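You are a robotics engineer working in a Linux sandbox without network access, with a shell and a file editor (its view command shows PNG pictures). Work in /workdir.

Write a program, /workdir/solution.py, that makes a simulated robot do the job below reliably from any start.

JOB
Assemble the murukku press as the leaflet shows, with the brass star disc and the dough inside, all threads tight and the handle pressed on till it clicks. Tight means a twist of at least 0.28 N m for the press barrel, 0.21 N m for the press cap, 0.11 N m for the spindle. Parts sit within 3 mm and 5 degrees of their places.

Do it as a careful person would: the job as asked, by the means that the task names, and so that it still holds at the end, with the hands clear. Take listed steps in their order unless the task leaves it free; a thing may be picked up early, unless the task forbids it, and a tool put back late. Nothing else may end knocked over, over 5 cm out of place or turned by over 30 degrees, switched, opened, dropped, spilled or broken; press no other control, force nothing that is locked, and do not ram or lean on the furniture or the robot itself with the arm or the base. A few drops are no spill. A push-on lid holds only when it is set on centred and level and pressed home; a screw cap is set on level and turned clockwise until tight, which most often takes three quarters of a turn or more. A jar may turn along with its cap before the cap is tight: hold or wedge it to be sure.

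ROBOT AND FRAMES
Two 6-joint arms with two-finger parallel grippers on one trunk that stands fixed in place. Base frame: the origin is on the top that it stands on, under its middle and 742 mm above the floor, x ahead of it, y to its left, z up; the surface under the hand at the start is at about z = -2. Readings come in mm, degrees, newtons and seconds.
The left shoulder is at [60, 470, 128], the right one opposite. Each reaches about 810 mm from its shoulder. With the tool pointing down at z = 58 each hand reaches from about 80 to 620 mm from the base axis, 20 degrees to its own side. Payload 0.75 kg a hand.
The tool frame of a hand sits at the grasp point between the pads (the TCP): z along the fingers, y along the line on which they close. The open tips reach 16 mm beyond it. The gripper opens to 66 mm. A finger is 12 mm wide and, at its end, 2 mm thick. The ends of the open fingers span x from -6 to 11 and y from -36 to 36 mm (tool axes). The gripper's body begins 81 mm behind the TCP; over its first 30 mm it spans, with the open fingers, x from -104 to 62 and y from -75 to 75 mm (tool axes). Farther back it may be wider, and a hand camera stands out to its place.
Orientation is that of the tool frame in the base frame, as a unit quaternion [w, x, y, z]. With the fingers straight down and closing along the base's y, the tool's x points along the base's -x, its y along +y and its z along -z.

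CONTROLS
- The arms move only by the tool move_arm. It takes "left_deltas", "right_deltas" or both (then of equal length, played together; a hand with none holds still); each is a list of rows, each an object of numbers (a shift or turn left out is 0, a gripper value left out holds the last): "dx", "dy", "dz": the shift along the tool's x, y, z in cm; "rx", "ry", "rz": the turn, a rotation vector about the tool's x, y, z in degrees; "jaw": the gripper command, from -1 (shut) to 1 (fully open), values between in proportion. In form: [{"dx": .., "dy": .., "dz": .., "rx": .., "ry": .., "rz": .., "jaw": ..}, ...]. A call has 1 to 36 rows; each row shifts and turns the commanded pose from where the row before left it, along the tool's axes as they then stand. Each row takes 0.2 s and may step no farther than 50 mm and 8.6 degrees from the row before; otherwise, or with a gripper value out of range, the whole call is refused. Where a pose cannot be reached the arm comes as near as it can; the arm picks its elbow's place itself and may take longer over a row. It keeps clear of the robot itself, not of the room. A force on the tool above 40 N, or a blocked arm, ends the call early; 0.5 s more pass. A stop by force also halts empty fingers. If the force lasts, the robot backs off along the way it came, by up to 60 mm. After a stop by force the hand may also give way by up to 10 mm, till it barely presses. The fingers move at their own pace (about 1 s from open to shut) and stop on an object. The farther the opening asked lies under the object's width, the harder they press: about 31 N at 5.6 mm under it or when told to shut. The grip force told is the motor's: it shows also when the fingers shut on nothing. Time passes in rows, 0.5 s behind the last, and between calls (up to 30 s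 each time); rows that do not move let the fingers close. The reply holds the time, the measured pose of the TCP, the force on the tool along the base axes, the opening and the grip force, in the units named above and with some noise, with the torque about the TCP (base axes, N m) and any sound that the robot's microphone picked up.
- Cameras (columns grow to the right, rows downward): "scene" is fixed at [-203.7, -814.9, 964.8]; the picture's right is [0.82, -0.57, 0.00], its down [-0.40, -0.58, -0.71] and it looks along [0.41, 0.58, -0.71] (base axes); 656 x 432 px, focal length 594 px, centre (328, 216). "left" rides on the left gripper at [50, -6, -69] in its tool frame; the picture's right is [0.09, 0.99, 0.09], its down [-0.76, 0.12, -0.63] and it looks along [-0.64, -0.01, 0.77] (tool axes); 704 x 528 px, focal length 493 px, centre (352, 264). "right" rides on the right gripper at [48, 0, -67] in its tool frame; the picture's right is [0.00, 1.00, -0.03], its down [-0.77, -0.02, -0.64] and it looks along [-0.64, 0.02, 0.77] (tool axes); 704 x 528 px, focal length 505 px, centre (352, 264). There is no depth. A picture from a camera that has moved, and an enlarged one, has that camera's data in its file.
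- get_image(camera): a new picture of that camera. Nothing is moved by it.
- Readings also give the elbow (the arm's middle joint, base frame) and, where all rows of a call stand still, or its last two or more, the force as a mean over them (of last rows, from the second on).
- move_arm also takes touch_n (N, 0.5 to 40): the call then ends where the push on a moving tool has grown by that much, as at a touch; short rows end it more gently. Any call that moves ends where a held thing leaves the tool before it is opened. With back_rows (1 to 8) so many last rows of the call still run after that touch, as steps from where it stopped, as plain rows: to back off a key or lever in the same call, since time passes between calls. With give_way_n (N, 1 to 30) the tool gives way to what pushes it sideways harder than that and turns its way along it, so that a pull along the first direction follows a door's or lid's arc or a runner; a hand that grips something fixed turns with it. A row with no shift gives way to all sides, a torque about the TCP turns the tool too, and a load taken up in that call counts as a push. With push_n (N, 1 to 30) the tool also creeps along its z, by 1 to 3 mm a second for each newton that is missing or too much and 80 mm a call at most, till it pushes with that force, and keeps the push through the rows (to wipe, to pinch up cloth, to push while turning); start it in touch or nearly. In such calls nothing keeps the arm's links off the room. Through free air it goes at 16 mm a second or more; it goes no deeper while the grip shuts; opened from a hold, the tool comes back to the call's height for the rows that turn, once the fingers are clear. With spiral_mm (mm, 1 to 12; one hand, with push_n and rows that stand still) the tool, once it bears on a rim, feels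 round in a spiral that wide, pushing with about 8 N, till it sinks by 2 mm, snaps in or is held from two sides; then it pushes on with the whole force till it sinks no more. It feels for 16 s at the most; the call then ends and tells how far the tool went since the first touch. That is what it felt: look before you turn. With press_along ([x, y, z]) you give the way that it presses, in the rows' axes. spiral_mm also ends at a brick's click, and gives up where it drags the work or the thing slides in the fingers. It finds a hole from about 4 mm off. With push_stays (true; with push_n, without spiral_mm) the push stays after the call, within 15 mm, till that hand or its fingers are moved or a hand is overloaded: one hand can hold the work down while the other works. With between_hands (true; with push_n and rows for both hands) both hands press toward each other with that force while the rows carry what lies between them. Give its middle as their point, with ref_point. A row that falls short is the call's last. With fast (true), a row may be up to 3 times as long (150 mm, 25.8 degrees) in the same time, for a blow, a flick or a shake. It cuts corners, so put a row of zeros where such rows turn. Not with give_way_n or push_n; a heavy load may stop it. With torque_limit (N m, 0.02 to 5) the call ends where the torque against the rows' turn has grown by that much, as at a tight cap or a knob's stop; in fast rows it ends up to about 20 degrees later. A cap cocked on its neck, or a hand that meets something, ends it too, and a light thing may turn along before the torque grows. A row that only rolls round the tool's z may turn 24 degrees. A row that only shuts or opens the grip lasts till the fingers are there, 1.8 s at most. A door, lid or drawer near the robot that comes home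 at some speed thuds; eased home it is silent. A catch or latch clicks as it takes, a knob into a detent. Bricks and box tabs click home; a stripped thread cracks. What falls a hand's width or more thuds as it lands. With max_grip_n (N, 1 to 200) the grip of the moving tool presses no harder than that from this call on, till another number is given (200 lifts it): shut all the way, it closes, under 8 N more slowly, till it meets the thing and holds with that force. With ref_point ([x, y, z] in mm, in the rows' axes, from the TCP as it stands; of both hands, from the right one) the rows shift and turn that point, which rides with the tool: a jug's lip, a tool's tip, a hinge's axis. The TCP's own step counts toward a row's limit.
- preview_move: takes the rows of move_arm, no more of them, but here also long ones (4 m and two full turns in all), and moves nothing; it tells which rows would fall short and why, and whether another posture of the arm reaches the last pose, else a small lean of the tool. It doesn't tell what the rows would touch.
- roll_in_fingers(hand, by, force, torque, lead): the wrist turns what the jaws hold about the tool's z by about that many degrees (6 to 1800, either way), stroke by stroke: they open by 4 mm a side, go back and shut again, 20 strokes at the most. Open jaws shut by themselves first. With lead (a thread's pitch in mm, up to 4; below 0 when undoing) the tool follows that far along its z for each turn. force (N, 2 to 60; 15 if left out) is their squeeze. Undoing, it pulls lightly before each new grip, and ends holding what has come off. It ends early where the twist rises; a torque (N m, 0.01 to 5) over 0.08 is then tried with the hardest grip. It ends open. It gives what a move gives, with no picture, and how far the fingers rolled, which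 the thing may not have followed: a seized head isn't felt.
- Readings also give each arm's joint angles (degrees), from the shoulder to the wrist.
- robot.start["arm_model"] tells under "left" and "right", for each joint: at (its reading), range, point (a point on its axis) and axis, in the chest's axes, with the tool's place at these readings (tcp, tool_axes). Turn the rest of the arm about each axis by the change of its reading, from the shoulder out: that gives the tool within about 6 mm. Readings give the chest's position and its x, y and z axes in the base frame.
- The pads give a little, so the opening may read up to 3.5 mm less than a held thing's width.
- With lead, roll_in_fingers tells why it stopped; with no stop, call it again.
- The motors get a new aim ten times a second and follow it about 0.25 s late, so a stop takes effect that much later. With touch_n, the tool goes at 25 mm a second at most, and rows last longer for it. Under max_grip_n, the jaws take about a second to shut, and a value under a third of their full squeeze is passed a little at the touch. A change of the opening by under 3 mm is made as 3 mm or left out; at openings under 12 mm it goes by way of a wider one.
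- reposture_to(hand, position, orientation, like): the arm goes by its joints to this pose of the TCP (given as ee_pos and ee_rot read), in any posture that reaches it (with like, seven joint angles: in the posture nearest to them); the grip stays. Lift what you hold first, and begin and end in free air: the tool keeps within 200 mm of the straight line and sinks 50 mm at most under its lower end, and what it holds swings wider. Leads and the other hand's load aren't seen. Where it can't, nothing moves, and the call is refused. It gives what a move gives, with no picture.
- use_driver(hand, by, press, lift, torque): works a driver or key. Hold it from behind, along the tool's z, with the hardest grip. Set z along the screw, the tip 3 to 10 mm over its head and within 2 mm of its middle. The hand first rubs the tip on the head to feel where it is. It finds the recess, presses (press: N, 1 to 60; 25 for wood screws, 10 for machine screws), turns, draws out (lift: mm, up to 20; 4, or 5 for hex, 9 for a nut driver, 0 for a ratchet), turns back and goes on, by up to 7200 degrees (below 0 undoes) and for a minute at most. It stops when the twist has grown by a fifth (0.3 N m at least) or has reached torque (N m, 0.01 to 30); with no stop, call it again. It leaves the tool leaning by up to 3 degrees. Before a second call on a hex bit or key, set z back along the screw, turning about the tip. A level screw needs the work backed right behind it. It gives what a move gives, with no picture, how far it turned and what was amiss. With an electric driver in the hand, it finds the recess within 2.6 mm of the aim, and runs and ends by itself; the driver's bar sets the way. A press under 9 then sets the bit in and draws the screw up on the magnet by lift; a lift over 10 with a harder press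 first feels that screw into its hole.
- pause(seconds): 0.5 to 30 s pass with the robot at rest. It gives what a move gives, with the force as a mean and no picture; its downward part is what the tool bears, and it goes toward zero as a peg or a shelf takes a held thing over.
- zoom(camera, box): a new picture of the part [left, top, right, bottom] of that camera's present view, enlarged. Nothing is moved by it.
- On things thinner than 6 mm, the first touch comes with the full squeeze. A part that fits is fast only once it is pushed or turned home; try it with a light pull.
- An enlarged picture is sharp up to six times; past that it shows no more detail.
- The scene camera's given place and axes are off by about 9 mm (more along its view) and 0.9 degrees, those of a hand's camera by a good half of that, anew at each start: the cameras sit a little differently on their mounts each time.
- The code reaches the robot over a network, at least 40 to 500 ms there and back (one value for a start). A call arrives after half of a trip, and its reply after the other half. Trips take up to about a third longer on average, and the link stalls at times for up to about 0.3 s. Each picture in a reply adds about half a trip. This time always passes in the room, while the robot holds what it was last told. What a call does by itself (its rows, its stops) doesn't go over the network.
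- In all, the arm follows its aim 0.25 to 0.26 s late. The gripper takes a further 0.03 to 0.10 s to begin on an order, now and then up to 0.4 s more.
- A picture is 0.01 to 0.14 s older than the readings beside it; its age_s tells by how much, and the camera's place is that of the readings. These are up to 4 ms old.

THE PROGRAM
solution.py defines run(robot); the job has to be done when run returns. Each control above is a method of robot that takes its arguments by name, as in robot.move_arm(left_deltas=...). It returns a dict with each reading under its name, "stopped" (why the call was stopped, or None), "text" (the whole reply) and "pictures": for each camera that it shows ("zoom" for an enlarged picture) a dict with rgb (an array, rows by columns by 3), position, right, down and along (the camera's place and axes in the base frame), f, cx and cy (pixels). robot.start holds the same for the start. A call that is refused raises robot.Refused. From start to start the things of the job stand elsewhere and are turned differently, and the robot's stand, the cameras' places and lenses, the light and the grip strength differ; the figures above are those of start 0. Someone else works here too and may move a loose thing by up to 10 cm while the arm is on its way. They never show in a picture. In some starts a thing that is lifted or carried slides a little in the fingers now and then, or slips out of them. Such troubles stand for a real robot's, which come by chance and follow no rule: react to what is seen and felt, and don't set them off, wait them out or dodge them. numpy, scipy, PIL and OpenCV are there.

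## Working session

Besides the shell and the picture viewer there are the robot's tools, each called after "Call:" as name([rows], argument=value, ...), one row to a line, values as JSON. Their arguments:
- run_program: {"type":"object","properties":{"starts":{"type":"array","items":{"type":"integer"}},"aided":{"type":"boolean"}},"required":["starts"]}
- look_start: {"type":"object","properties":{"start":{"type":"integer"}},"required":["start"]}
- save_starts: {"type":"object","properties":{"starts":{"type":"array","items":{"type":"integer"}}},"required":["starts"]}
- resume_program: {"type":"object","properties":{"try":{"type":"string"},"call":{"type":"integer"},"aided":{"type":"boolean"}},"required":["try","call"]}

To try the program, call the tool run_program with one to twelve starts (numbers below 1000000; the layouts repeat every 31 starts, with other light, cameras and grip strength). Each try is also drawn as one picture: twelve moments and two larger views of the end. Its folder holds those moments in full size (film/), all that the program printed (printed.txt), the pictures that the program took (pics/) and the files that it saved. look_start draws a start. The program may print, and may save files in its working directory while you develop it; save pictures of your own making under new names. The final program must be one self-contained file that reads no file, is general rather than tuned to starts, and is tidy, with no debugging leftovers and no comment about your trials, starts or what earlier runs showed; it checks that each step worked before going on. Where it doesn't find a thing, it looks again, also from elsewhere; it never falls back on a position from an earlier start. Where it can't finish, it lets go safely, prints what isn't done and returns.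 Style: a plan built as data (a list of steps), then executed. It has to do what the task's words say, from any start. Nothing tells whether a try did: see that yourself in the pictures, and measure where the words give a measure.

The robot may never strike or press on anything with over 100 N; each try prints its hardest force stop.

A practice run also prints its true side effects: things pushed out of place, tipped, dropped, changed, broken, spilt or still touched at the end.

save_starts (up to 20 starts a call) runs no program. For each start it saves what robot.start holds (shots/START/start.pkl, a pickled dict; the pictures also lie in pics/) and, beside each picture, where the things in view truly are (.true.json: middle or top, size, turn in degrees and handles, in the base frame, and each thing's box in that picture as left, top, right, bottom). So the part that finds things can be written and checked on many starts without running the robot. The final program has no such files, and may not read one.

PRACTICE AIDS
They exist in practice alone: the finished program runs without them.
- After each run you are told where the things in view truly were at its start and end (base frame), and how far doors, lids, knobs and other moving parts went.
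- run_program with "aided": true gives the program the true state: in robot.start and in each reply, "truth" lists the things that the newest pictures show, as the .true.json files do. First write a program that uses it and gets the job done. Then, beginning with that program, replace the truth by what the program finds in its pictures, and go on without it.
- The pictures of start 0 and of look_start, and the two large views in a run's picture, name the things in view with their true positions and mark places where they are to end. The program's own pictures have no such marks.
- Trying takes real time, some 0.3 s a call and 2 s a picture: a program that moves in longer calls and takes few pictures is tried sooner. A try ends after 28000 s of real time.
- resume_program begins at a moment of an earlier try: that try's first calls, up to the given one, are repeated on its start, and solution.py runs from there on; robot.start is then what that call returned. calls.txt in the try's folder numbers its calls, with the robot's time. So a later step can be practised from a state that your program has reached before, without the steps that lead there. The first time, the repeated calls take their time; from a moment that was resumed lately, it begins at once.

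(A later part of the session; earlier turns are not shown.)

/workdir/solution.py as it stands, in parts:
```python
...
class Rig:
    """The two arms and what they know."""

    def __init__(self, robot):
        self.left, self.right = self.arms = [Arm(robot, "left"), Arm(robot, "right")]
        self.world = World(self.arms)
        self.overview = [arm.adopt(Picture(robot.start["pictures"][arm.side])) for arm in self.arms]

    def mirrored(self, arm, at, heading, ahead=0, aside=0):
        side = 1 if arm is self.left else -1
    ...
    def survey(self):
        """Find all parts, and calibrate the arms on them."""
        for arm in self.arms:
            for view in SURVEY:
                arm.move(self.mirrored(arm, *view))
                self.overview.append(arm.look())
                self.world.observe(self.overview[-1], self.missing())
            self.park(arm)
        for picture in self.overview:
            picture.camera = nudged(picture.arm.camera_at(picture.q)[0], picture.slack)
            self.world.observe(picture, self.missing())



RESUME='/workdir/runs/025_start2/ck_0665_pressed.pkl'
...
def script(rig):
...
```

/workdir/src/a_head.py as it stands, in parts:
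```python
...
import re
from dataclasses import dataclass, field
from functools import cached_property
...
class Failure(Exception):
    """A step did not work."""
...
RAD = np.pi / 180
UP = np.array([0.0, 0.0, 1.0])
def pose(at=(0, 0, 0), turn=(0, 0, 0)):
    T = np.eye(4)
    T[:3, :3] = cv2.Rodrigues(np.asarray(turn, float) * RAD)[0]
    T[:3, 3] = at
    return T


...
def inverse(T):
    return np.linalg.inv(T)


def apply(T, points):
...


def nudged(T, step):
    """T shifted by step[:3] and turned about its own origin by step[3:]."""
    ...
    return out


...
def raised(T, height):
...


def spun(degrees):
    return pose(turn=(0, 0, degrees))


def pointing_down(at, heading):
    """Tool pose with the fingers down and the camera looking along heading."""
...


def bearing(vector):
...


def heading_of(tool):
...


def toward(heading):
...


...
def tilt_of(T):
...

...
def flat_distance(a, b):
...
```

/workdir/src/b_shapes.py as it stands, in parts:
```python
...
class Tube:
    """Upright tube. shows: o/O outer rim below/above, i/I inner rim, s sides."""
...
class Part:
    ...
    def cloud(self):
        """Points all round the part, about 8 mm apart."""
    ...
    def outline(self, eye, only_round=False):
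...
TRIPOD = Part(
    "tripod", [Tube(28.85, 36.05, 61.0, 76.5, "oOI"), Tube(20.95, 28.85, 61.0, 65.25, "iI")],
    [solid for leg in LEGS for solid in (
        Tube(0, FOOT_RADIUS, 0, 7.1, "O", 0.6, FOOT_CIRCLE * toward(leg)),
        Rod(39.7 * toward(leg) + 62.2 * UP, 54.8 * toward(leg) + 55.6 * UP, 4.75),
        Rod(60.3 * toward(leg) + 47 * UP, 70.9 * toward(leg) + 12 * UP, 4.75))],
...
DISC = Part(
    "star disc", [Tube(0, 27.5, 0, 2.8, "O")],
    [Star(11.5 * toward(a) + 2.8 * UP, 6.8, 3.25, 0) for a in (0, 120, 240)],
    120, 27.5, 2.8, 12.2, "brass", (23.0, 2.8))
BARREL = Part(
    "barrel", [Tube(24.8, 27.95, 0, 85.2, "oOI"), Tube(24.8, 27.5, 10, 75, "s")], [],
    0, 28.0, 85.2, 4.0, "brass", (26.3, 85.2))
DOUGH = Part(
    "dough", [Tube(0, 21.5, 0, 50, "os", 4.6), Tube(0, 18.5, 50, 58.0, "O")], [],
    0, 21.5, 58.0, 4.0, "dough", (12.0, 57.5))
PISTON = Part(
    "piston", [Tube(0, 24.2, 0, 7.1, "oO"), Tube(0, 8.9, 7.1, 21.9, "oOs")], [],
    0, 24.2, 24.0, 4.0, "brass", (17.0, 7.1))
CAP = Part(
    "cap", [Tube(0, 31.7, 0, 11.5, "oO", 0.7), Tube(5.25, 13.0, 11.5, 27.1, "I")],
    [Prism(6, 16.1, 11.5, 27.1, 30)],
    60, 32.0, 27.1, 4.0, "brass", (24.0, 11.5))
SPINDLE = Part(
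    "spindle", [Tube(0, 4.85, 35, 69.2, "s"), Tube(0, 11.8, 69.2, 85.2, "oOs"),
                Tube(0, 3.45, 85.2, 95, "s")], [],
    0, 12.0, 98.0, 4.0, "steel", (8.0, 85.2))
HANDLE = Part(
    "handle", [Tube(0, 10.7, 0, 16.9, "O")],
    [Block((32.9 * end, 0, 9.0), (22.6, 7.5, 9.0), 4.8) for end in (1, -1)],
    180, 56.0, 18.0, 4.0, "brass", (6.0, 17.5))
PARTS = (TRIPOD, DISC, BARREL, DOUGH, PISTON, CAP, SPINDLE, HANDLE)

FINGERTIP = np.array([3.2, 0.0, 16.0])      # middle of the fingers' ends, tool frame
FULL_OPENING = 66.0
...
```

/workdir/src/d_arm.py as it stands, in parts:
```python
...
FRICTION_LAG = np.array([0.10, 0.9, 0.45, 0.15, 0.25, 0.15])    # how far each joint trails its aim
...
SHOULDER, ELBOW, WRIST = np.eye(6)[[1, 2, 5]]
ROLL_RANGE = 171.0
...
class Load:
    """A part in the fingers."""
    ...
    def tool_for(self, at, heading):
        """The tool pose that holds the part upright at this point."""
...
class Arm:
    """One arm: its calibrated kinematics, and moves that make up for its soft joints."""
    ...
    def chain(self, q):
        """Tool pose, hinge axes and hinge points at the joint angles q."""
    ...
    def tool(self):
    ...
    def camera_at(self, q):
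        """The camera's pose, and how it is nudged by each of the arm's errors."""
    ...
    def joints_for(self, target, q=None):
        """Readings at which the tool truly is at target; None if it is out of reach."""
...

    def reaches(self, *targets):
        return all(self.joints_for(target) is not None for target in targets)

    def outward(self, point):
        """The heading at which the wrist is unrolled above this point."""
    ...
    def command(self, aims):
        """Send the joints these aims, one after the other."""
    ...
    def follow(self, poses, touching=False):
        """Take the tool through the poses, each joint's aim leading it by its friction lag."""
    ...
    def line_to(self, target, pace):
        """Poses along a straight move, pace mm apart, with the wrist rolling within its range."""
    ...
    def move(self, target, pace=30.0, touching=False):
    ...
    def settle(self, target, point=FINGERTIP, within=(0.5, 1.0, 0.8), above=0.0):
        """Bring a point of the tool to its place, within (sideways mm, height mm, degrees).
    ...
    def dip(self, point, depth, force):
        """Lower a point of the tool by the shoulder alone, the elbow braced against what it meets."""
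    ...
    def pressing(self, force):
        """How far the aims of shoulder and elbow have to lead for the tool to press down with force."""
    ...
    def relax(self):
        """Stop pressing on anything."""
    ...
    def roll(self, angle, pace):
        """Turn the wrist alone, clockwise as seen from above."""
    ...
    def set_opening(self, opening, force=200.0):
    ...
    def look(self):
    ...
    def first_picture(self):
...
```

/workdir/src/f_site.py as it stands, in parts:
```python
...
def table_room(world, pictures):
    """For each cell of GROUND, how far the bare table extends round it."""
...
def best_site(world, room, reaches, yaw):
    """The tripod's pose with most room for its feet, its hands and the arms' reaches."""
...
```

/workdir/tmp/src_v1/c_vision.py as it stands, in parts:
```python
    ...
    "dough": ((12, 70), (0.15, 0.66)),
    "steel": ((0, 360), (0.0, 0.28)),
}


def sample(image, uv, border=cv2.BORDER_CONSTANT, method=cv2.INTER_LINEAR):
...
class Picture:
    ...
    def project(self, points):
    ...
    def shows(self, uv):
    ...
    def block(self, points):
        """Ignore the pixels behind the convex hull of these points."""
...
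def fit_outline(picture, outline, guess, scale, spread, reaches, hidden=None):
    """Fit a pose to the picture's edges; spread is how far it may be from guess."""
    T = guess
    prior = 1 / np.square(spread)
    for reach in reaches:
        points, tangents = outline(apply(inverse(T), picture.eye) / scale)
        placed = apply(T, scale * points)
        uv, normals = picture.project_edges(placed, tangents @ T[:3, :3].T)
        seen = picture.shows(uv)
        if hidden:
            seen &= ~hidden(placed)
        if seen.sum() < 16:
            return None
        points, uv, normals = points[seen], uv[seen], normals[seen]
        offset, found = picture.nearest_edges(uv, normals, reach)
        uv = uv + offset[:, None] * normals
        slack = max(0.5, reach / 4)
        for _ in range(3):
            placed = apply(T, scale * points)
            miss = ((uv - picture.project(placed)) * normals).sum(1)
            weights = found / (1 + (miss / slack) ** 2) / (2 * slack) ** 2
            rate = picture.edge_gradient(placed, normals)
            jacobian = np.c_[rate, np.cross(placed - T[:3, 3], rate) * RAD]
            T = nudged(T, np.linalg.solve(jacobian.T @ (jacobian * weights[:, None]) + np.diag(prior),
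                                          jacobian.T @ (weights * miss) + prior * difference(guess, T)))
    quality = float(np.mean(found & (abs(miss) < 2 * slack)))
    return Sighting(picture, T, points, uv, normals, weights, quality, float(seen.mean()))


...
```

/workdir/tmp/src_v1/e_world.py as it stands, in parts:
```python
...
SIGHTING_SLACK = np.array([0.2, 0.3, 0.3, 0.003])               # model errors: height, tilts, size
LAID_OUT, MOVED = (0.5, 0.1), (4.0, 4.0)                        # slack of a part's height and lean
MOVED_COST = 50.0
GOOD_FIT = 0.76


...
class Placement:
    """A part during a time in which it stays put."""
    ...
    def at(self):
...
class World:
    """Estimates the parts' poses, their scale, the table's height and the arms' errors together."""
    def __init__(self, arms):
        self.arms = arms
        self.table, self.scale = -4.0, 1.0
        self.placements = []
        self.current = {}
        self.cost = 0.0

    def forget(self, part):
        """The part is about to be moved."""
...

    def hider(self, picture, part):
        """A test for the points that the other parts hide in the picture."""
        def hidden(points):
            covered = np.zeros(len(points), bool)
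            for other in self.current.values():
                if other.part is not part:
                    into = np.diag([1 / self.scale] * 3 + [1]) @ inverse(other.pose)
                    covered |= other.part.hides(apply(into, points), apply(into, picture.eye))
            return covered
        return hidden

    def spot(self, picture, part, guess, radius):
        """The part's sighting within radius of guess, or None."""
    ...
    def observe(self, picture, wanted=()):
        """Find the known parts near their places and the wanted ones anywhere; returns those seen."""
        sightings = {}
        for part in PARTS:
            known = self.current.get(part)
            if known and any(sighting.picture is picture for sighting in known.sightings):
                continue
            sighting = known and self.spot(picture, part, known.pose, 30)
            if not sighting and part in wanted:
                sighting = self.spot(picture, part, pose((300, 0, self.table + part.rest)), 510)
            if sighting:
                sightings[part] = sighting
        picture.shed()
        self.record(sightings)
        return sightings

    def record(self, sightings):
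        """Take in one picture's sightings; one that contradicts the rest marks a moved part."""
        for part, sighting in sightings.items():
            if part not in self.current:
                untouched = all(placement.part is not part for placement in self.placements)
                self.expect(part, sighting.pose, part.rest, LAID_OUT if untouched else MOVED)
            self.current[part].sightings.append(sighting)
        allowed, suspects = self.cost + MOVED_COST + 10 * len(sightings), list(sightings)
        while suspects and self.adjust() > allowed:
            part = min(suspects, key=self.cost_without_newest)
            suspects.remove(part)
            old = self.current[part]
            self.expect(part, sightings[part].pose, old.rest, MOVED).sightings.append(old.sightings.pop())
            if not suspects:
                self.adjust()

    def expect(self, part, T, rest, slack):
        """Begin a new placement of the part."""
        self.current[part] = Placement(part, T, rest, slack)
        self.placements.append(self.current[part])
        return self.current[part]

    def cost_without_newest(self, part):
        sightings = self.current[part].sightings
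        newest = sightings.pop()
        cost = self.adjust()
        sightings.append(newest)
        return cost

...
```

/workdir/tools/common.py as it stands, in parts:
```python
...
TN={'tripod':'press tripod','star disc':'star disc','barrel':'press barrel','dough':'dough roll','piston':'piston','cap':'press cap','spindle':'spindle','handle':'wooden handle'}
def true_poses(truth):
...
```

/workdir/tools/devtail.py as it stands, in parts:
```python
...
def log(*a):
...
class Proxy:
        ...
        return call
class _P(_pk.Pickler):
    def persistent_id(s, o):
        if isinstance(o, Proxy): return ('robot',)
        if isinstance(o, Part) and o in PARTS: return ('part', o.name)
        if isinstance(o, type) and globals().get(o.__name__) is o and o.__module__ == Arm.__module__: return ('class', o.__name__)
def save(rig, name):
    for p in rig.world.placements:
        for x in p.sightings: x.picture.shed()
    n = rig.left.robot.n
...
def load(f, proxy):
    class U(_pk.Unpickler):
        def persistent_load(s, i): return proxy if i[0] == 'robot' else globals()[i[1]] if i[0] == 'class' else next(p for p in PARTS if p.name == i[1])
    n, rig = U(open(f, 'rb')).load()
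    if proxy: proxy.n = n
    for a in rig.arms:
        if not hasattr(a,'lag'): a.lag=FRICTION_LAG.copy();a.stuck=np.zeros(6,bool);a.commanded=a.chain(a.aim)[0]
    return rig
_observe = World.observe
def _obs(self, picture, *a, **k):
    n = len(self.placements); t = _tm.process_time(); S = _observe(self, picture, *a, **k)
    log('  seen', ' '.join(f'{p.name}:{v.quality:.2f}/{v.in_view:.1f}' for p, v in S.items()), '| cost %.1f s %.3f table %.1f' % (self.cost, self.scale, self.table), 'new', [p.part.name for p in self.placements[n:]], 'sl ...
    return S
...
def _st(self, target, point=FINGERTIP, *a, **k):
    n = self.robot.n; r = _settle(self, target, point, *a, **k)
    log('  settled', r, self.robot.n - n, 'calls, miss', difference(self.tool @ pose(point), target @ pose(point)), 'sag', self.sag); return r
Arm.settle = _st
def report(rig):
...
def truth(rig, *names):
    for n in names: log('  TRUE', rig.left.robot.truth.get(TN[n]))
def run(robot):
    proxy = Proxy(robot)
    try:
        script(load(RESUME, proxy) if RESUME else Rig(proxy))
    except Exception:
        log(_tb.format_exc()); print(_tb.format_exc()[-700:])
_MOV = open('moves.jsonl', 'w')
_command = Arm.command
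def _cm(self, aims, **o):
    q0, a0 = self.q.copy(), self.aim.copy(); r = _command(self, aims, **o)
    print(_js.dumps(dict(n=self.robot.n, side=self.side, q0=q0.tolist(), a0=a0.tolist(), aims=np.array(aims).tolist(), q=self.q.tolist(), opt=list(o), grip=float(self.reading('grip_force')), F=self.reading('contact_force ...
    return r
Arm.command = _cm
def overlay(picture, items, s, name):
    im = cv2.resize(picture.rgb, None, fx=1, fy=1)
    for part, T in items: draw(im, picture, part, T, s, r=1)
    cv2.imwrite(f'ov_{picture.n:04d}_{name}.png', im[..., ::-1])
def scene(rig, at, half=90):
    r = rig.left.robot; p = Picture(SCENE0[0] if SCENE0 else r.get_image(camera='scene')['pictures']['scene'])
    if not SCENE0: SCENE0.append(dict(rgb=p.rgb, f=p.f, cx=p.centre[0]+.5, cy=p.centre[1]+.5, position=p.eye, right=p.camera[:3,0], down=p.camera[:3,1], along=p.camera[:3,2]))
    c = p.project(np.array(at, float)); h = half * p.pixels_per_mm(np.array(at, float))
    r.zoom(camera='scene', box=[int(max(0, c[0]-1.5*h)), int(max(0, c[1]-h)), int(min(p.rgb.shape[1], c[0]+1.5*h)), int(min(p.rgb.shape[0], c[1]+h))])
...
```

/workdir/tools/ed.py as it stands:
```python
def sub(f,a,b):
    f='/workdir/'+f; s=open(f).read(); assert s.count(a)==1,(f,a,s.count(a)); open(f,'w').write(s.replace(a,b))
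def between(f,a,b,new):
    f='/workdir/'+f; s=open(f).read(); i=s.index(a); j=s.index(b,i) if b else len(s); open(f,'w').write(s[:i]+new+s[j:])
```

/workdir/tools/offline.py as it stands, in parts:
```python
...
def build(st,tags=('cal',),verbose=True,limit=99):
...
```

```bash
cd /workdir && grep -h "^D " runs/023*/log.txt | tr '\n' ';'; echo; grep -h "STROKE" runs/022*/log.txt runs/015*/log.txt runs/016_start2/log.txt runs/017_start2/log.txt | cut -c1-140; grep -h "^F \|heard" runs/026*/log.txt | cut -c1-200
```

```text
D 1 1.34 0.35 0.34 1.09 22.6;D 1 1.13 0.27 0.27 1.04 22.3;D 2 1.06 0.27 0.24 0.87 22.3;D 4 0.97 0.24 0.2 0.79 22.3;D 20 0.80 0.18 0.16 0.70 22.6;D 1 0.68 0.12 0.15 0.50 22.6;D 1 0.53 0.15 0.09 0.22 22.6;D 2 0.89 0.26 0.2 0.80 22.6;D 4 1.31 0.29 0.26 1.12 22.6;D 8 0.99 0.24 0.18 0.78 22.6;D 20 1.19 0.27 0.22 1.01 22.3;
STROKE [1.23 1.07 1.2  0.9  1.02] [191.78 -31.2  222.68] -2.7166459641124163 22.6 [0.34 0.15 0.06]
STROKE [0.83 1.05 1.2  1.3  1.02] [191.01 -32.46 221.28] -2.947038838891615 22.6 [0.06 0.1  0.06]
STROKE [1.05 1.17 0.99 1.17 0.87] [191.56 -34.   226.67] -3.3404004601687234 22.6 [-0.12  0.17  0.03]
STROKE [1.02 2.44] [192.38 -34.27 227.02] -1.0289359485833813 22.6 [-0.01 -0.1   0.26]
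STROKE [0.57 0.73 0.73 0.71 0.4  0.72 0.5  0.54 0.51 0.49 0.61 0.73] [193.78 -31.34 171.35] 26.7
STROKE [0.51 0.67 0.69 0.63 0.55 0.81 0.61 0.53 0.35 0.53 0.6  0.54] [194.76 -31.54 167.36] 26.7
STROKE [0.57 0.46 0.5  0.28 0.48 0.27 0.28 0.11 0.4  0.59 0.31 0.47] [192.95 -31.43 166.1 ] 29.0
STROKE [0.44 0.26 0.16 0.11 0.41 0.23 0.04 0.21 0.1  0.22 0.25 0.26] [194.79 -31.87 165.71] 26.7
STROKE [ 0.32  0.46  0.21  0.3   0.16  0.01  0.21  0.12  0.11  0.32 -0.04 -0.29] [194.66 -32.   164.54] 26.7
STROKE [-0.06 -0.11 -0.05  0.18 -0.01 -0.01  0.08  0.07  0.2   0.19 -0.01 -0.26] [193.88 -31.99 164.42] 27.0
STROKE [-0.08 -0.27 -0.11 -0.07  0.01 -0.19  0.02 -0.06  0.03  0.19 -0.22 -0.16] [194.07 -31.98 164.21] 26.7
STROKE [-0.1   0.12 -0.07 -0.47 -0.3  -0.34 -0.29 -0.18 -0.03 -0.23 -0.29 -0.29] [193.15 -31.89 163.96] 27.0
F 5 [ 3.2  9.2 13.7]
F 8 [ 4.3 12.7 20.2]
F 11 [ 3.1 15.7 23.8]
F 14 [ 4.2 14.  26.3]
   #680 t943 move_a {'right_deltas': 4} p[192.2, -37.3, 257.0] F[5.3, 14.8, 28.0] M[-0.31, 0.16, 0.07] o0.0 g20.8  ['heard: snap', 'stops so far: 1, the hardest at 40 N']
F 17 [ 5.3 14.8 28. ]
F 20 [ -2.7 -10.3  11.3]
F 23 [3.  8.2 8.2]
```

```bash
cd /workdir && python - <<'E'
exec(open('/workdir/tools/ed.py').read())
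sub('src/a_head.py','import dataclass, field','import dataclass, field, replace')
sub('src/a_head.py','''def spun(degrees):''','''def at_height(T, height):
    return raised(T, height - T[2, 3])


def spun(degrees):''')
sub('src/b_shapes.py','''CAP, SPINDLE, HANDLE)
''','''CAP, SPINDLE, HANDLE)
BARE_SPINDLE = replace(SPINDLE, round_solids=[Tube(0, 4.85, 0, 35, "os"), *SPINDLE.round_solids])
''')
s=open('src/b_shapes.py').read().rstrip()+'''


def hand_boxes(opening):
    """Boxes that cover the hand, in the tool frame: least x and y, greatest x, y and z."""
    fingers = [(-9, 12, 11, 16), (-24, 20, 29, -4), (-37, 28, 42, -44)]
    camera, body = (25, -31, 80, 31, -44), (-104, -75, 62, 75, -81)
    return [(a, -opening / 2 - y, b, opening / 2 + y, z) for a, b, y, z in fingers] + [camera, body]


'''
open('src/b_shapes.py','w').write(s)
s=open('src/d_arm.py').read().rstrip()+'''

    def measure_load(self, picture):
        """Refit the load's pose in the fingers; returns how far its foot has moved."""
        load, best = self.load, None
        shape = BARE_SPINDLE if load.part is SPINDLE else load.part
        camera, picture.camera = picture.camera, self.camera_mount
        for swing, ahead, down in product((0, 7, -7), (0, 5, -5), (0, 5, 10)):
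            slide = pose(FINGERTIP + (ahead, 0, down), (0, swing, 0)) @ pose(-FINGERTIP)
            fit = fit_part(picture, shape, slide @ load.pose, load.scale, (2, 0.6, 2, 2, 2, 5))
            if fit and (best is None or fit.quality > best.quality + 0.04):
                best = fit
            if best and best.quality > GOOD_FIT:
                break
        picture.camera = camera
        before = load.foot
        if best and best.quality > 0.6:
            load.pose = best.pose
        picture.block(apply(self.tool, load.cloud))
        return float(np.linalg.norm(load.foot - before))


'''
open('src/d_arm.py','w').write(s)
sub('src/e_world.py','GOOD_FIT = 0.76\n','')
sub('src/c_vision.py','''(0.0, 0.28)),
}
''','''(0.0, 0.28)),
}
GOOD_FIT = 0.76                  # share of a part's edges that a picture has to show
''')
f='src/e_world.py'
between(f,'''        self.cost = 0.0

    def forget''','    def hider','''        self.mounted = {}                   # the parts of the press, and their heights at scale 1
        self.fixtures = np.zeros((0, 3))    # points on other things that stand in the way
        self.cost = 0.0

    def expect(self, part, T, rest, slack):
        """Begin a new placement of the part."""
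        self.current[part] = Placement(part, T, rest, slack)
        self.placements = [p for p in self.placements if p.sightings or p in self.current.values()]
        self.placements.append(self.current[part])
        return self.current[part]

    def expect_press(self, axis):
        """The press has been handled, and stands near this point now."""
        for part, height in self.mounted.items():
            rest = self.scale * height
            topmost = part is list(self.mounted)[-1]
            self.expect(part, pose((*axis[:2], self.table + rest)), rest, LOOSE if topmost else SEATED)

    def top_of(self, part):
        return apply(self.current[part].pose, self.scale * part.height * UP)

    def obstacles(self, but=None):
        """Points on all that stands on the table; the tripod counts at any turn."""
        return np.concatenate([self.fixtures] + [
            apply(placement.pose @ spun(turn), self.scale * part.cloud)
            for part, placement in self.current.items() if part is not but
            for turn in ((0, 40, 80) if part is TRIPOD else (0,))])

''')
between(f,'''    def expect(self, part, T, rest, slack):
        """Begin a new placement of the part."""
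        self.current[part] = Placement(part, T, rest, slack)
        self.placements.append''','    def cost_without_newest','')
sub(f,'''LAID_OUT, MOVED = (0.5, 0.1), (4.0, 4.0)                        # slack of a part's height and lean''',
'''LAID_OUT, SEATED, LOOSE = (0.5, 0.1), (0.8, 0.3), (4.0, 4.0)    # slack of a part's height and lean''')
sub(f,'''                sighting = self.spot(picture, part, pose((300, 0, self.table + part.rest)), 510)
''','''                rest = known.rest if known else part.rest
                sighting = self.spot(picture, part, pose((300, 0, self.table + rest)), 510)
                if sighting:
                    self.expect(part, sighting.pose, rest, LOOSE if known else LAID_OUT)
''')
sub(f,'''            if part not in self.current:
                untouched = all(placement.part is not part for placement in self.placements)
                self.expect(part, sighting.pose, part.rest, LAID_OUT if untouched else MOVED)
''','')
sub(f,'old.rest, MOVED)','old.rest, LOOSE)')
s=open('src/e_world.py').read().rstrip()+'\n'; open('src/e_world.py','w').write(s)
E
cat > src/g_rig.py <<'E'


# ------------------------------------------------ looking, carrying, grasping

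# Views for the left hand, mirrored for the right: TCP, heading, lean ahead, lean aside.
SURVEY = [((270, 270, 230), 0, -15, 0), ((300, 400, 200), -90, 0, 0), ((310, 170, 200), 80, 0, 0),
          ((190, 300, 170), -10, 12, 20), ((340, 240, 190), -130, 0, -15), ((230, 90, 200), -40, -10, -15),
          ((300, 130, 170), -95, 8, 15)]
PARKED = ((240, 340, 210), -40)
CLEARANCE, BERTH = 15.0, 22.0       # kept above and beside the things on the way
TRAY_HEIGHT = 15.0
HOLDER = [radius * toward(a) + 33 * UP for radius in (8, 18) for a in range(0, 360, 30)]


@dataclass(frozen=True)
class Grip:
    """How a part is held; lengths on the part are at scale 1."""
    level: float                            # height of the fingers' ends on the part
    width: float
    spare: float                            # how much wider the fingers open round it
    headings: range = range(0, 360, 15)     # those that suit the part's shape
    ahead: float = 2.5                      # place of the part's axis along the tool's x
    aside: float = 0.0                      # how far beside its axis the part is taken
    force: float = 200.0

    def opening(self, scale):
        return min(FULL_OPENING, scale * self.width + self.spare)

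    def tool_poses(self, placed, scale):
        hand = pointing_down((0, scale * self.aside, scale * self.level), 0) @ pose((-self.ahead, 0, -FINGERTIP[2]))
        return [placed @ spun(heading) @ hand for heading in self.headings]


def gaps(T, boxes, points):
    """How far each point lies beside and below each box of a hand at T."""
    local, boxes = apply(inverse(T), points)[:, None], np.array(boxes)
    outside = np.maximum(boxes[:, :2] - local[..., :2], local[..., :2] - boxes[:, 2:4])
    return np.linalg.norm(outside.clip(0), axis=2), local[..., 2] - boxes[:, 4]


class Rig:
    """The two arms and what they know."""

    def __init__(self, robot):
        self.left, self.right = self.arms = [Arm(robot, "left"), Arm(robot, "right")]
        self.world = World(self.arms)
        self.overview = [arm.first_picture() for arm in self.arms]
        self.working = None

    def mirrored(self, arm, at, heading, ahead=0, aside=0):
        side = 1 if arm is self.left else -1
        return pointing_down(np.multiply(at, (1, side, 1)), side * heading) @ pose(turn=(side * aside, -ahead, 0))

    def employ(self, arm):
        """Let this arm work next, with the other one out of its way."""
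        if self.working not in (None, arm):
            self.travel(self.working, self.mirrored(self.working, *PARKED))
        self.working = arm
        return arm

    def lowest_clear(self, arm, poses):
        """For each tool pose, the least height at which the hand and its load are clear of all things."""
        boxes, points = hand_boxes(arm.opening), self.world.obstacles()
        if arm.load:
            boxes.append((*arm.load.cloud.min(0)[:2], *arm.load.cloud.max(0)))
        floor = self.world.table + TRAY_HEIGHT + max(box[4] for box in boxes)
        heights = []
        for T in poses:
            beside, below = gaps(T, boxes, points)
            heights.append(CLEARANCE + np.max(T[2, 3] - below[beside < BERTH], initial=floor))
        return np.array(heights)

    def travel(self, arm, target):
        """Go to target, or as near above it as is clear, rising no more than the way requires."""
        poses = [arm.tool] + arm.line_to(target, 25)
        heights = self.lowest_clear(arm, poses)
        for end in (0, -1):
            heights[end] = max(heights[end], poses[end][2, 3])
        heights = np.minimum(np.maximum.accumulate(heights), np.maximum.accumulate(heights[::-1])[::-1])
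        path = poses[:1]
        for T, height in zip(poses[1:] + poses[-1:], np.r_[np.maximum(heights[:-1], heights[1:]), heights[-1]]):
            climb = np.linspace(path[-1][2, 3], height, int(np.ceil(abs(height - path[-1][2, 3]) / 12)) + 1)
            path += [at_height(path[-1], z) for z in climb[1:]] + [at_height(T, height)]
        arm.follow(path[1:])

    def vantage(self, arm, part, T):
        """A pose level with T and near it, from which the camera sees the part past fingers and load."""
        placed, scale = self.world.current[part].pose, self.world.scale
        frame = arm.first_picture()
        if arm.load:
            frame.block(apply(arm.tool, arm.load.cloud))

        def merit(view):
            frame.camera = view @ arm.camera_mount
            points = part.outline(apply(inverse(placed), frame.eye) / scale, True)[0] * (1.1, 1.1, 1)
            in_view = frame.shows(frame.project(apply(placed, scale * points))).mean()
            detour = flat_distance(view[:3, 3], T[:3, 3]) + 0.3 * flat_distance(view[:3, 3], arm.tool[:3, 3])
            return in_view - detour / 400

        ahead, aside = toward(heading_of(T)), toward(heading_of(T) + 90)
        views = [pose(y * aside - x * ahead) @ T for x in range(0, 61, 12) for y in range(-90, 91, 18)]
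        return next((view for view in sorted(views, key=merit, reverse=True) if arm.reaches(view)), T)

    def sees(self, arm, part):
        """Take a picture, and tell whether it shows the part anywhere."""
        picture = arm.look()
        if arm.load:
            arm.measure_load(picture)
        return part in self.world.observe(picture, [part])

    def find(self, arm, part, T):
        """Look at the part from near T, and round about if it is not there; returns how far it has moved."""
        believed = self.world.top_of(part)
        self.travel(arm, self.vantage(arm, part, T))
        if not self.sees(arm, part):
            self.search(arm, part, believed)
        return flat_distance(believed, self.world.top_of(part))

    def search(self, arm, part, centre):
        out, height = arm.outward(centre), max(arm.tool[2, 3], self.world.table + 170)
        places = [centre] + [centre + 110 * toward(out + a) for a in (90, -90, 180, 0)]
        for place, turn in product(places, (0, 70, -70)):
            view = at_height(pointing_down(place - 110 * toward(out + turn), out + turn), height)
            if flat_distance(view[:3, 3], (0, 0)) > MAST_BERTH and arm.reaches(raised(view, 20)):
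                self.travel(arm, view)
                if self.sees(arm, part):
                    return
        raise Failure(f"the {part.name} is not to be seen")

    def grasp_pose(self, arm, part, grip):
        """Of the ways to take the part, the one with room round the hand and little wrist turning."""
        boxes, points = hand_boxes(grip.opening(self.world.scale)), self.world.obstacles(but=part)
        options = []
        for T in grip.tool_poses(self.world.current[part].pose, self.world.scale):
            q = arm.joints_for(at_height(T, self.world.top_of(part)[2] + FINGERTIP[2] + CLEARANCE + 10))
            if q is not None and abs(q[5]) < ROLL_RANGE - 20:
                room = min(25, np.maximum(*gaps(T, boxes, points)).min())
                options.append((room - abs(q[5] - arm.q[5]) / 50 - abs(q[5]) / 40, T))
        if not options:
            raise Failure(f"the {part.name} is out of the {arm.side} hand's reach")
        return max(options, key=lambda option: option[0])[1]

    def reach_round(self, arm, grasp, within):
        """Bring the open fingers down round a part."""
        self.travel(arm, grasp)
        arm.settle(at_height(grasp, arm.tool[2, 3]), within=(1.5, 3.0, 1.2))
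        arm.move(raised(grasp, 2), 6)
        arm.settle(grasp, within=within)

    def close_on(self, arm, part, grip):
        arm.set_opening(0, grip.force)
        width = self.world.scale * grip.width
        if not 0.85 * width - 3 < arm.opening < 1.15 * width + 1:
            raise Failure(f"the fingers have missed the {part.name}")

    def pick(self, arm, part, grip):
        world = self.world
        arm.set_opening(grip.opening(world.scale))
        for _ in range(4):
            above = world.top_of(part)[2] + FINGERTIP[2] + CLEARANCE + 10
            if self.find(arm, part, at_height(self.grasp_pose(arm, part, grip), above)) < 6:
                break
        self.reach_round(arm, self.grasp_pose(arm, part, grip), (0.7, min(1.2, part.height / 5), 0.6))
        self.close_on(arm, part, grip)
        placed = world.current.pop(part).pose
        world.mounted.pop(part, None)
        arm.load = Load(part, world.scale, inverse(arm.tool) @ placed, placed)

    def release(self, arm, grip):
        arm.load = None
        arm.set_opening(grip.opening(self.world.scale))
        arm.relax()

    def put_down(self, arm, placed, grip):
        """Set the load down at this pose."""
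        T = placed @ inverse(arm.load.pose)
        self.travel(arm, T)
        arm.move(raised(T, 3), 6)
        arm.dip(arm.load.foot, arm.tool[2, 3] - T[2, 3], 0)
        self.release(arm, grip)

    def inspect(self, arm, part, height, axis):
        """Look at a part that should now top the press at this height; returns how much higher it is."""
        world = self.world
        world.mounted[part] = height
        world.expect_press(axis)
        self.look_at_press(arm, part)
        return world.current[part].at[2] - world.table - world.scale * height

    def look_at_press(self, arm, part):
        for _ in range(3):
            top = max((self.world.top_of(other) for other in self.world.mounted), key=lambda point: point[2])
            if self.find(arm, part, pointing_down(top + (FINGERTIP[2] + 25) * UP, arm.outward(top))) < 12:
                return
            self.world.expect_press(self.world.current[part].at)
E
cat > src/h_steps.py <<'E'


# --------------------------------------------------------------------- steps

GRIPS = {
    TRIPOD: Grip(68.5, 7.2, 17, range(60, 360, 120), ahead=3.2, aside=32.5),
    DISC: Grip(0.3, 55.0, 12),
    BARREL: Grip(63.0, 56.0, 12),
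    DOUGH: Grip(46.0, 43.0, 12, force=4.0),
    PISTON: Grip(11.0, 17.8, 8),
    CAP: Grip(16.0, 27.9, 20, range(30, 360, 60), ahead=0.5),
    SPINDLE: Grip(71.0, 23.6, 20, ahead=0.5),
    HANDLE: Grip(3.0, 21.4, 20, range(0, 360, 180), ahead=3.2),
}
FEELING = [np.zeros(3)] * 2 + [radius * toward(a + 25 * radius) for radius in (1.2, 2.4) for a in range(0, 360, 60)]


@dataclass(frozen=True)
class Joint:
    """How a part goes onto the press; heights are above the table, at scale 1."""
    part: Part
    base: Part          # the part on or in whose mouth it is set
    side: str           # the arm that does it
    entry: float        # it has found the mouth once it has sunk this far; 0 if that cannot be felt
    depth: float        # how far it is lowered before it is let go
    loose: float        # its height once it is let go
    home: float         # its height in the finished press
    play: float = 2.0   # how far it may be from these heights
    pitch: float = 0.0
    tight: float = 0.0  # N m


def find_parts(rig):
    """Find all parts, and calibrate the arms on them."""
    world = rig.world

    def missing():
        return [part for part in PARTS if part not in world.current]

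    for arm in rig.arms:
        rig.employ(arm)
        for view in SURVEY:
            arm.move(rig.mirrored(arm, *view))
            rig.overview.append(arm.look())
            world.observe(rig.overview[-1], missing())
    for picture in rig.overview:
        picture.camera = nudged(picture.arm.camera_at(picture.q)[0], picture.slack)
        world.observe(picture, missing())
    if missing():
        raise Failure("not to be seen: " + ", ".join(part.name for part in missing()))
    world.fixtures = world.current[SPINDLE].at + HOLDER


def stand_tripod(rig):
    """Stand the tripod where the left arm reaches over the barrel and the right one over the whole press."""
    world, grip = rig.world, GRIPS[TRIPOD]
    tops = {rig.left: BARREL_JOINT.home + BARREL.height + GRIPS[DOUGH].level,
            rig.right: HANDLE_JOINT.loose + HANDLE.height}
    reaches = {arm: arm.reach_at(world.table + world.scale * top + FINGERTIP[2] + CLEARANCE)
               for arm, top in tops.items()}
    room = table_room(world, rig.overview)
    arm = rig.employ(min(rig.arms, key=lambda arm: flat_distance(arm.shoulder, world.current[TRIPOD].at)))
    rig.pick(arm, TRIPOD, grip)
    site = best_site(world, room, reaches, bearing(arm.load.source[:3, 0]))
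    rig.put_down(arm, site, grip)
    rig.inspect(rig.employ(rig.left), TRIPOD, 0.0, site[:3, 3])
    if flat_distance(world.current[TRIPOD].at, site[:3, 3]) > 8 or tilt_of(world.current[TRIPOD].pose) > 2:
        raise Failure("the tripod does not stand where it should")


def offer(rig, arm, joint):
    """Bring the load to the mouth of its base, and feel it in."""
    world, load = rig.world, arm.load

    def aimed(shift=0):
        mouth = world.top_of(joint.base)
        return load.tool_for(mouth + shift, arm.outward(mouth))

    def sunk():
        return world.top_of(joint.base)[2] - apply(arm.tool, load.foot)[2]

    for _ in range(3):
        if rig.find(arm, joint.base, raised(aimed(), CLEARANCE)) < 12:
            break
        world.expect_press(world.current[joint.base].at)
    rig.travel(arm, aimed())
    depth = world.scale * joint.depth
    for shift in FEELING:
        for _ in range(3):
            arm.move(raised(aimed(shift), 5), 5)
            arm.settle(aimed(shift), load.foot, (0.5, 1.5, 0.8), above=3.0)
            if arm.measure_load(arm.look()) < 0.8:
                break
        arm.dip(load.foot, min(depth, joint.entry + 2) - sunk(), 2.0 if depth else 0.0)
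        if not joint.entry or sunk() > joint.entry:
            if depth > sunk() + 2:
                arm.move(raised(aimed(shift), -depth), 3, touching=True)
            return
    raise Failure(f"the {joint.part.name} does not find its place on the {joint.base.name}")


def set_on(rig, joint):
    """Take a part from where it lies, set it on the press and let go."""
    world, part = rig.world, joint.part
    arm = rig.employ(getattr(rig, joint.side))
    if not arm.load:
        if all(sighting.picture.arm is not arm for sighting in world.current[joint.base].sightings):
            rig.look_at_press(arm, joint.base)
        rig.pick(arm, part, GRIPS[part])
    offer(rig, arm, joint)
    rig.release(arm, GRIPS[part])
    proud = rig.inspect(arm, part, joint.loose, world.top_of(joint.base))
    if not joint.home - joint.loose - joint.play < proud < joint.play or tilt_of(world.current[part].pose) > 5:
        raise Failure(f"the {part.name} does not sit right")


def turn_to_stop(arm, tight, friction):
    """Turn clockwise as far as the wrist goes; returns True once the twist is well over tight."""
    step = 28
    while arm.rolled + step < ROLL_RANGE:
        arm.roll(step, 15)
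        twist = arm.twist() - friction
        if twist > 1.3 * tight and arm.twist(0.6) - friction > 1.3 * tight:
            return True
        step = 7 if twist > 0.7 * tight else 28
    return False


def screw_home(rig, joint):
    """Screw a part on, stroke by stroke, until it is tight."""
    world, part, arm = rig.world, joint.part, getattr(rig, joint.side)
    grip = replace(GRIPS[part], ahead=0.0)
    if not world.current[part].sightings:
        rig.look_at_press(arm, part)
    axis, yaw = world.current[part].at, bearing(world.current[part].pose[:3, 0])
    height, home = axis[2], world.table + world.scale * joint.home

    def wound_back():
        """The grasp that leaves the wrist the longest stroke, and the wrist's turn in it."""
        grasps = grip.tool_poses(pose((*axis[:2], height), (0, 0, yaw)), world.scale)
        turns = [(T, arm.handedness * q[5]) for T in grasps if (q := arm.joints_for(T)) is not None]
        if not turns:
            raise Failure("the press is out of reach")
        return min(turns, key=lambda option: (option[1] + ROLL_RANGE - 6) % 360)

    arm.set_opening(grip.opening(world.scale))
    rig.reach_round(arm, wound_back()[0], (0.8, 1.2, 0.8))
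    arm.roll(-3, 3)
    arm.roll(3, 3)
    friction = max(0.0, arm.twist(0.6))
    world.expect_press(axis)
    for _ in range(int(1.5 * max(0, height - home) / joint.pitch) + 3):
        rig.close_on(arm, part, grip)
        start, first, free = arm.rolled, arm.tool[:3, 3], arm.aim - arm.drive * arm.lag
        arm.command([free + share * arm.pressing(5.0) for share in (0.5, 1)])
        tight = turn_to_stop(arm, joint.tight, friction)
        axis, yaw = (first + arm.tool[:3, 3]) / 2, heading_of(arm.tool) - grip.headings[0]
        height = max(home, height - joint.pitch * (arm.rolled - start) / 360)
        arm.relax()
        rig.release(arm, grip)
        if tight:
            break
        grasp, turn = wound_back()
        arm.roll(turn - arm.rolled, 20)
        arm.settle(grasp, within=(1.2, 1.5, 1.0))
    proud = rig.inspect(arm, part, joint.home, axis)
    if not tight or proud > joint.play:
        raise Failure(f"the {part.name} is not screwed home")


def press_home(rig, joint):
    """Press on the middle of a part with the shut fingers, harder and harder until it clicks."""
    world, part, arm = rig.world, joint.part, getattr(rig, joint.side)
    if not world.current[part].sightings:
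        rig.look_at_press(arm, part)
    top = world.top_of(part)
    T = pointing_down(top, arm.outward(top)) @ pose(-FINGERTIP)
    arm.set_opening(0)
    for forces in ((8, 12, 16, 20), (10, 28), (10, 38)):
        if arm.clicked:
            break
        rig.travel(arm, T)
        arm.move(raised(T, 5), 5)
        arm.settle(T, within=(0.8, 1.5, 0.8), above=3.0)
        arm.dip(FINGERTIP, arm.tool[2, 3] - T[2, 3] + 1, 3.0)
        with suppress(Stopped):
            for force in forces:
                upright = arm.joints_for(at_height(T, arm.tool[2, 3]), arm.q)
                arm.command([upright - arm.sag + arm.pressing(force) - arm.lag * ELBOW] * 3)
                if arm.clicked:
                    break
        arm.relax()
    proud = rig.inspect(arm, part, joint.home, top)
    if not arm.clicked or proud > joint.play:
        raise Failure(f"the {part.name} has not clicked home")


def clear_hands(rig):
    rig.employ(None)
E
cat > src/i_plan.py <<'E'


# ---------------------------------------------------------------------- plan

DISC_JOINT = Joint(DISC, TRIPOD, "left", entry=0, depth=0, loose=65.25, home=65.25)
BARREL_JOINT = Joint(BARREL, TRIPOD, "left", entry=0, depth=2, loose=74.5, home=68.3, pitch=2.0, tight=0.28)
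DOUGH_JOINT = Joint(DOUGH, BARREL, "left", entry=6, depth=43, loose=68.1, home=68.1, play=8.0)
PISTON_JOINT = Joint(PISTON, BARREL, "right", entry=4, depth=24, loose=126.5, home=126.5, play=4.0)
CAP_JOINT = Joint(CAP, BARREL, "right", entry=0, depth=0.5, loose=153.0, home=147.5, pitch=2.0, tight=0.21)
SPINDLE_JOINT = Joint(SPINDLE, CAP, "right", entry=3, depth=6, loose=168.0, home=151.3, pitch=5.0, tight=0.11)
HANDLE_JOINT = Joint(HANDLE, SPINDLE, "right", entry=3, depth=9, loose=238.3, home=237.3)

PLAN = [
    ("find the parts", find_parts),
    ("stand the tripod within reach", stand_tripod),
    ("lay the star disc into the ring", set_on, DISC_JOINT),
    ("set the barrel into the ring", set_on, BARREL_JOINT),
    ("screw the barrel tight", screw_home, BARREL_JOINT),
    ("put the dough into the barrel", set_on, DOUGH_JOINT),
    ("lay the piston on the dough", set_on, PISTON_JOINT),
    ("set the cap on the barrel", set_on, CAP_JOINT),
    ("screw the cap tight", screw_home, CAP_JOINT),
    ("set the spindle into the cap", set_on, SPINDLE_JOINT),
    ("screw the spindle tight", screw_home, SPINDLE_JOINT),
    ("set the handle on the spindle", set_on, HANDLE_JOINT),
    ("press the handle on till it clicks", press_home, HANDLE_JOINT),
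    ("take the hands clear", clear_hands),
]
ATTEMPTS = 4


def carry_out(robot, rig, name, action, *arguments):
    """Try a step until its own check passes; returns whether it did."""
    for _ in range(ATTEMPTS):
        try:
            action(rig, *arguments)
            return True
        except (Failure, robot.Refused) as trouble:
            print(f"{name}: {trouble}")
            raise
    return False


def run(robot):
    rig = Rig(robot)
    for number, step in enumerate(PLAN):
        if not carry_out(robot, rig, *step):
            print("Not done: " + "; ".join(name for name, *_ in PLAN[number:]))
            return
    print("The press is assembled.")
E
python - <<'E'
exec(open('/workdir/tools/ed.py').read())
sub('src/a_head.py','from dataclasses','from contextlib import suppress\nfrom dataclasses')
sub('src/d_arm.py','''    def reaches(self, *targets):
        return all(self.joints_for(target) is not None for target in targets)
''','''    def reaches(self, target):
        return self.joints_for(target) is not None

    def reach_at(self, height):
        """How far from the shoulder the hand can point down at this height."""
        return next(reach for reach in range(600, 0, -4)
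                    if self.reaches(pointing_down((self.shoulder[0] + reach, self.shoulder[1], height), 0)))
''')
f='tools/devtail.py'
between(f,'def run(robot):','_MOV = ','''def run(robot):
    proxy = Proxy(robot)
    try:
        rig = load(RESUME, proxy) if RESUME else Rig(proxy); RIG.append(rig)
        if 'script' in globals(): return script(rig)
        for number, step in list(enumerate(PLAN))[getattr(rig, 'done', 0):STOP]:
            log('=====', number, step[0])
            ok = carry_out(proxy, rig, *step); rig.done = number + 1
            if not ok:
                print('Not done:', step[0]); log('GIVE UP'); give_up(proxy, rig); return
            if number == 0: report(rig)
            if proxy.truth or number == 0: save(rig, f's{number}')
        print('ok', proxy.n, 'calls; real %.0f s' % (_tm.time() - proxy.t0))
    except Exception:
        log(_tb.format_exc()); print(_tb.format_exc()[-300:])
RIG = []
_print = print
def print(*a, **k):
    if 'file' not in k: log('!!', *a)
    _print(*a, **k)
''')
between(f,'_MOV = ','def overlay','''_ml = Arm.measure_load
_fp = fit_part
_FITS = []
def fit_part(*a, **k):
    f = _fp(*a, **k); _FITS.append(round(f.quality, 2) if f else 0); return f
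def _m(self, p):
    _FITS.clear(); b = self.load.pose; r = _ml(self, p); L = self.load
    log('  LOAD', L.part.name, 'foot', L.foot, 'lean', L.pose[:2, 2] / RAD, 'moved', L.foot - b[:3, 3], 'q', _FITS[0], max(_FITS), len(_FITS), 'vs truth', _vs(L.part, self.tool @ L.pose)); return r
Arm.measure_load = _m
def _vs(part, T):
    TP = true_poses(list(RIG[0].left.robot.truth.values()))
    return (apply(T, part.height / 2 * UP) - apply(TP[part], part.height / 2 * UP), RIG[0].left.robot.truth[TN[part.name]]['tilt']) if part in TP else ''
_ins = Rig.inspect
def _i(self, arm, part, h, axis):
    r = _ins(self, arm, part, h, axis); P = self.world.current[part]
    log('  INSPECT', part.name, 'proud %.2f tilt %.1f' % (r, tilt_of(P.pose)), P.at, 'moved', (P.at - axis)[:2], 'vs truth', _vs(part, P.pose)); return r
Rig.inspect = _i
_dip = Arm.dip
def _d(self, point, depth, force):
    p = apply(self.tool, point); _dip(self, point, depth, force); log('  DIP %.1f' % depth, apply(self.tool, point) - p)
Arm.dip = _d
_tw = Arm.twist
_TW = []
def _t(self, seconds=0.0):
    r = _tw(self, seconds); _TW.append(('m%.2f' if seconds else '%.2f') % r); return r
Arm.twist = _t
_tts = turn_to_stop
def turn_to_stop(arm, *a):
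    p, r0 = arm.tool[:3, 3], arm.rolled; r = _tts(arm, *a); log('  STROKE', r, '%.0f..%.0f' % (r0, arm.rolled), p, arm.tool[:3, 3] - p, arm.opening, ' '.join(_TW).replace('0.', '.')); _TW.clear(); return r
''')
sub(f,'''    return S
World''','''    if getattr(picture, 'n', 0) and getattr(RIG[0], 'done', 0):
        L = picture.arm.load
        overlay(picture, [(p, self.current[p].pose) for p in self.current if p in S or p in (a[0] if a else ())] + ([(L.part, picture.arm.tool @ L.pose)] if L else []), self.scale, 'obs')
    return S
World''')
sub(f,"n = len(self.placements); t","n = list(self.placements); t")
sub(f,"self.placements[n:]","self.placements if p not in n")
sub(f,"f'ov_{picture.n:04d}_{name}.png'","f'ov_{picture.n:04d}_{name}.jpg'")
sub(f,"log('  settled', r,","log('  settled',")
sub(f,'''    for a in rig.arms:
        if not hasattr(a,'lag'): a.lag=FRICTION_LAG.copy();a.stuck=np.zeros(6,bool);a.commanded=a.chain(a.aim)[0]
''','')
sub(f,"        if isinstance(o, Proxy): return ('robot',)\n","""        if isinstance(o, Proxy): return ('robot',)
        if isinstance(o, np.ndarray) and o.dtype == np.uint8 and o.size > 100000:
            if id(o) not in _IMS:
                _IMS[id(o)] = (_os.path.abspath(f'im_{len(_IMS)}.png'), o); cv2.imwrite(_IMS[id(o)][0], o)
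            return ('image', _IMS[id(o)][0])
""")
sub(f,"class _P(","_IMS = {}\ndef _im(f, near):\n    f = f if _os.path.exists(f) and f.startswith('/workdir/runs') else _os.path.join(_os.path.dirname(near), _os.path.basename(f))\n    o = cv2.imread(f, -1); _IMS[id(o)] = (f, o); return o\nclass _P(")
sub(f,"return proxy if i[0] == 'robot' else","return proxy if i[0] == 'robot' else _im(i[1], f) if i[0] == 'image' else")
E
cat > tools/build.py <<'E'
import sys,glob
# build.py final | build.py dev [ck=GLOB] [stop=N] [script=FILE]
src=''.join(open(f).read() for f in sorted(glob.glob('/workdir/src/[a-j]_*.py')))
if sys.argv[1]=='final': out=src.rstrip()+'\n'
else:
    o=dict(a.split('=') for a in sys.argv[2:])
    ck=glob.glob('/workdir/runs/'+o['ck'])[0] if 'ck' in o else None
    out=src+f'\nRESUME={ck!r}\nSTOP={o.get("stop",99)}\n'+open('/workdir/tools/devtail.py').read()+(open(o['script']).read() if 'script' in o else '')
    print(ck)
compile(out,'solution.py','exec');open('/workdir/solution.py','w').write(out)
E
python tools/build.py final && python -m pyflakes solution.py 2>&1 | head; python tools/build.py dev; df -h /workdir | tail -1; du -sh runs
```

```text
python3.13: No module named pyflakes
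None
/dev/vda        252G  3.6G   78G   5% /
2.0G	runs
```

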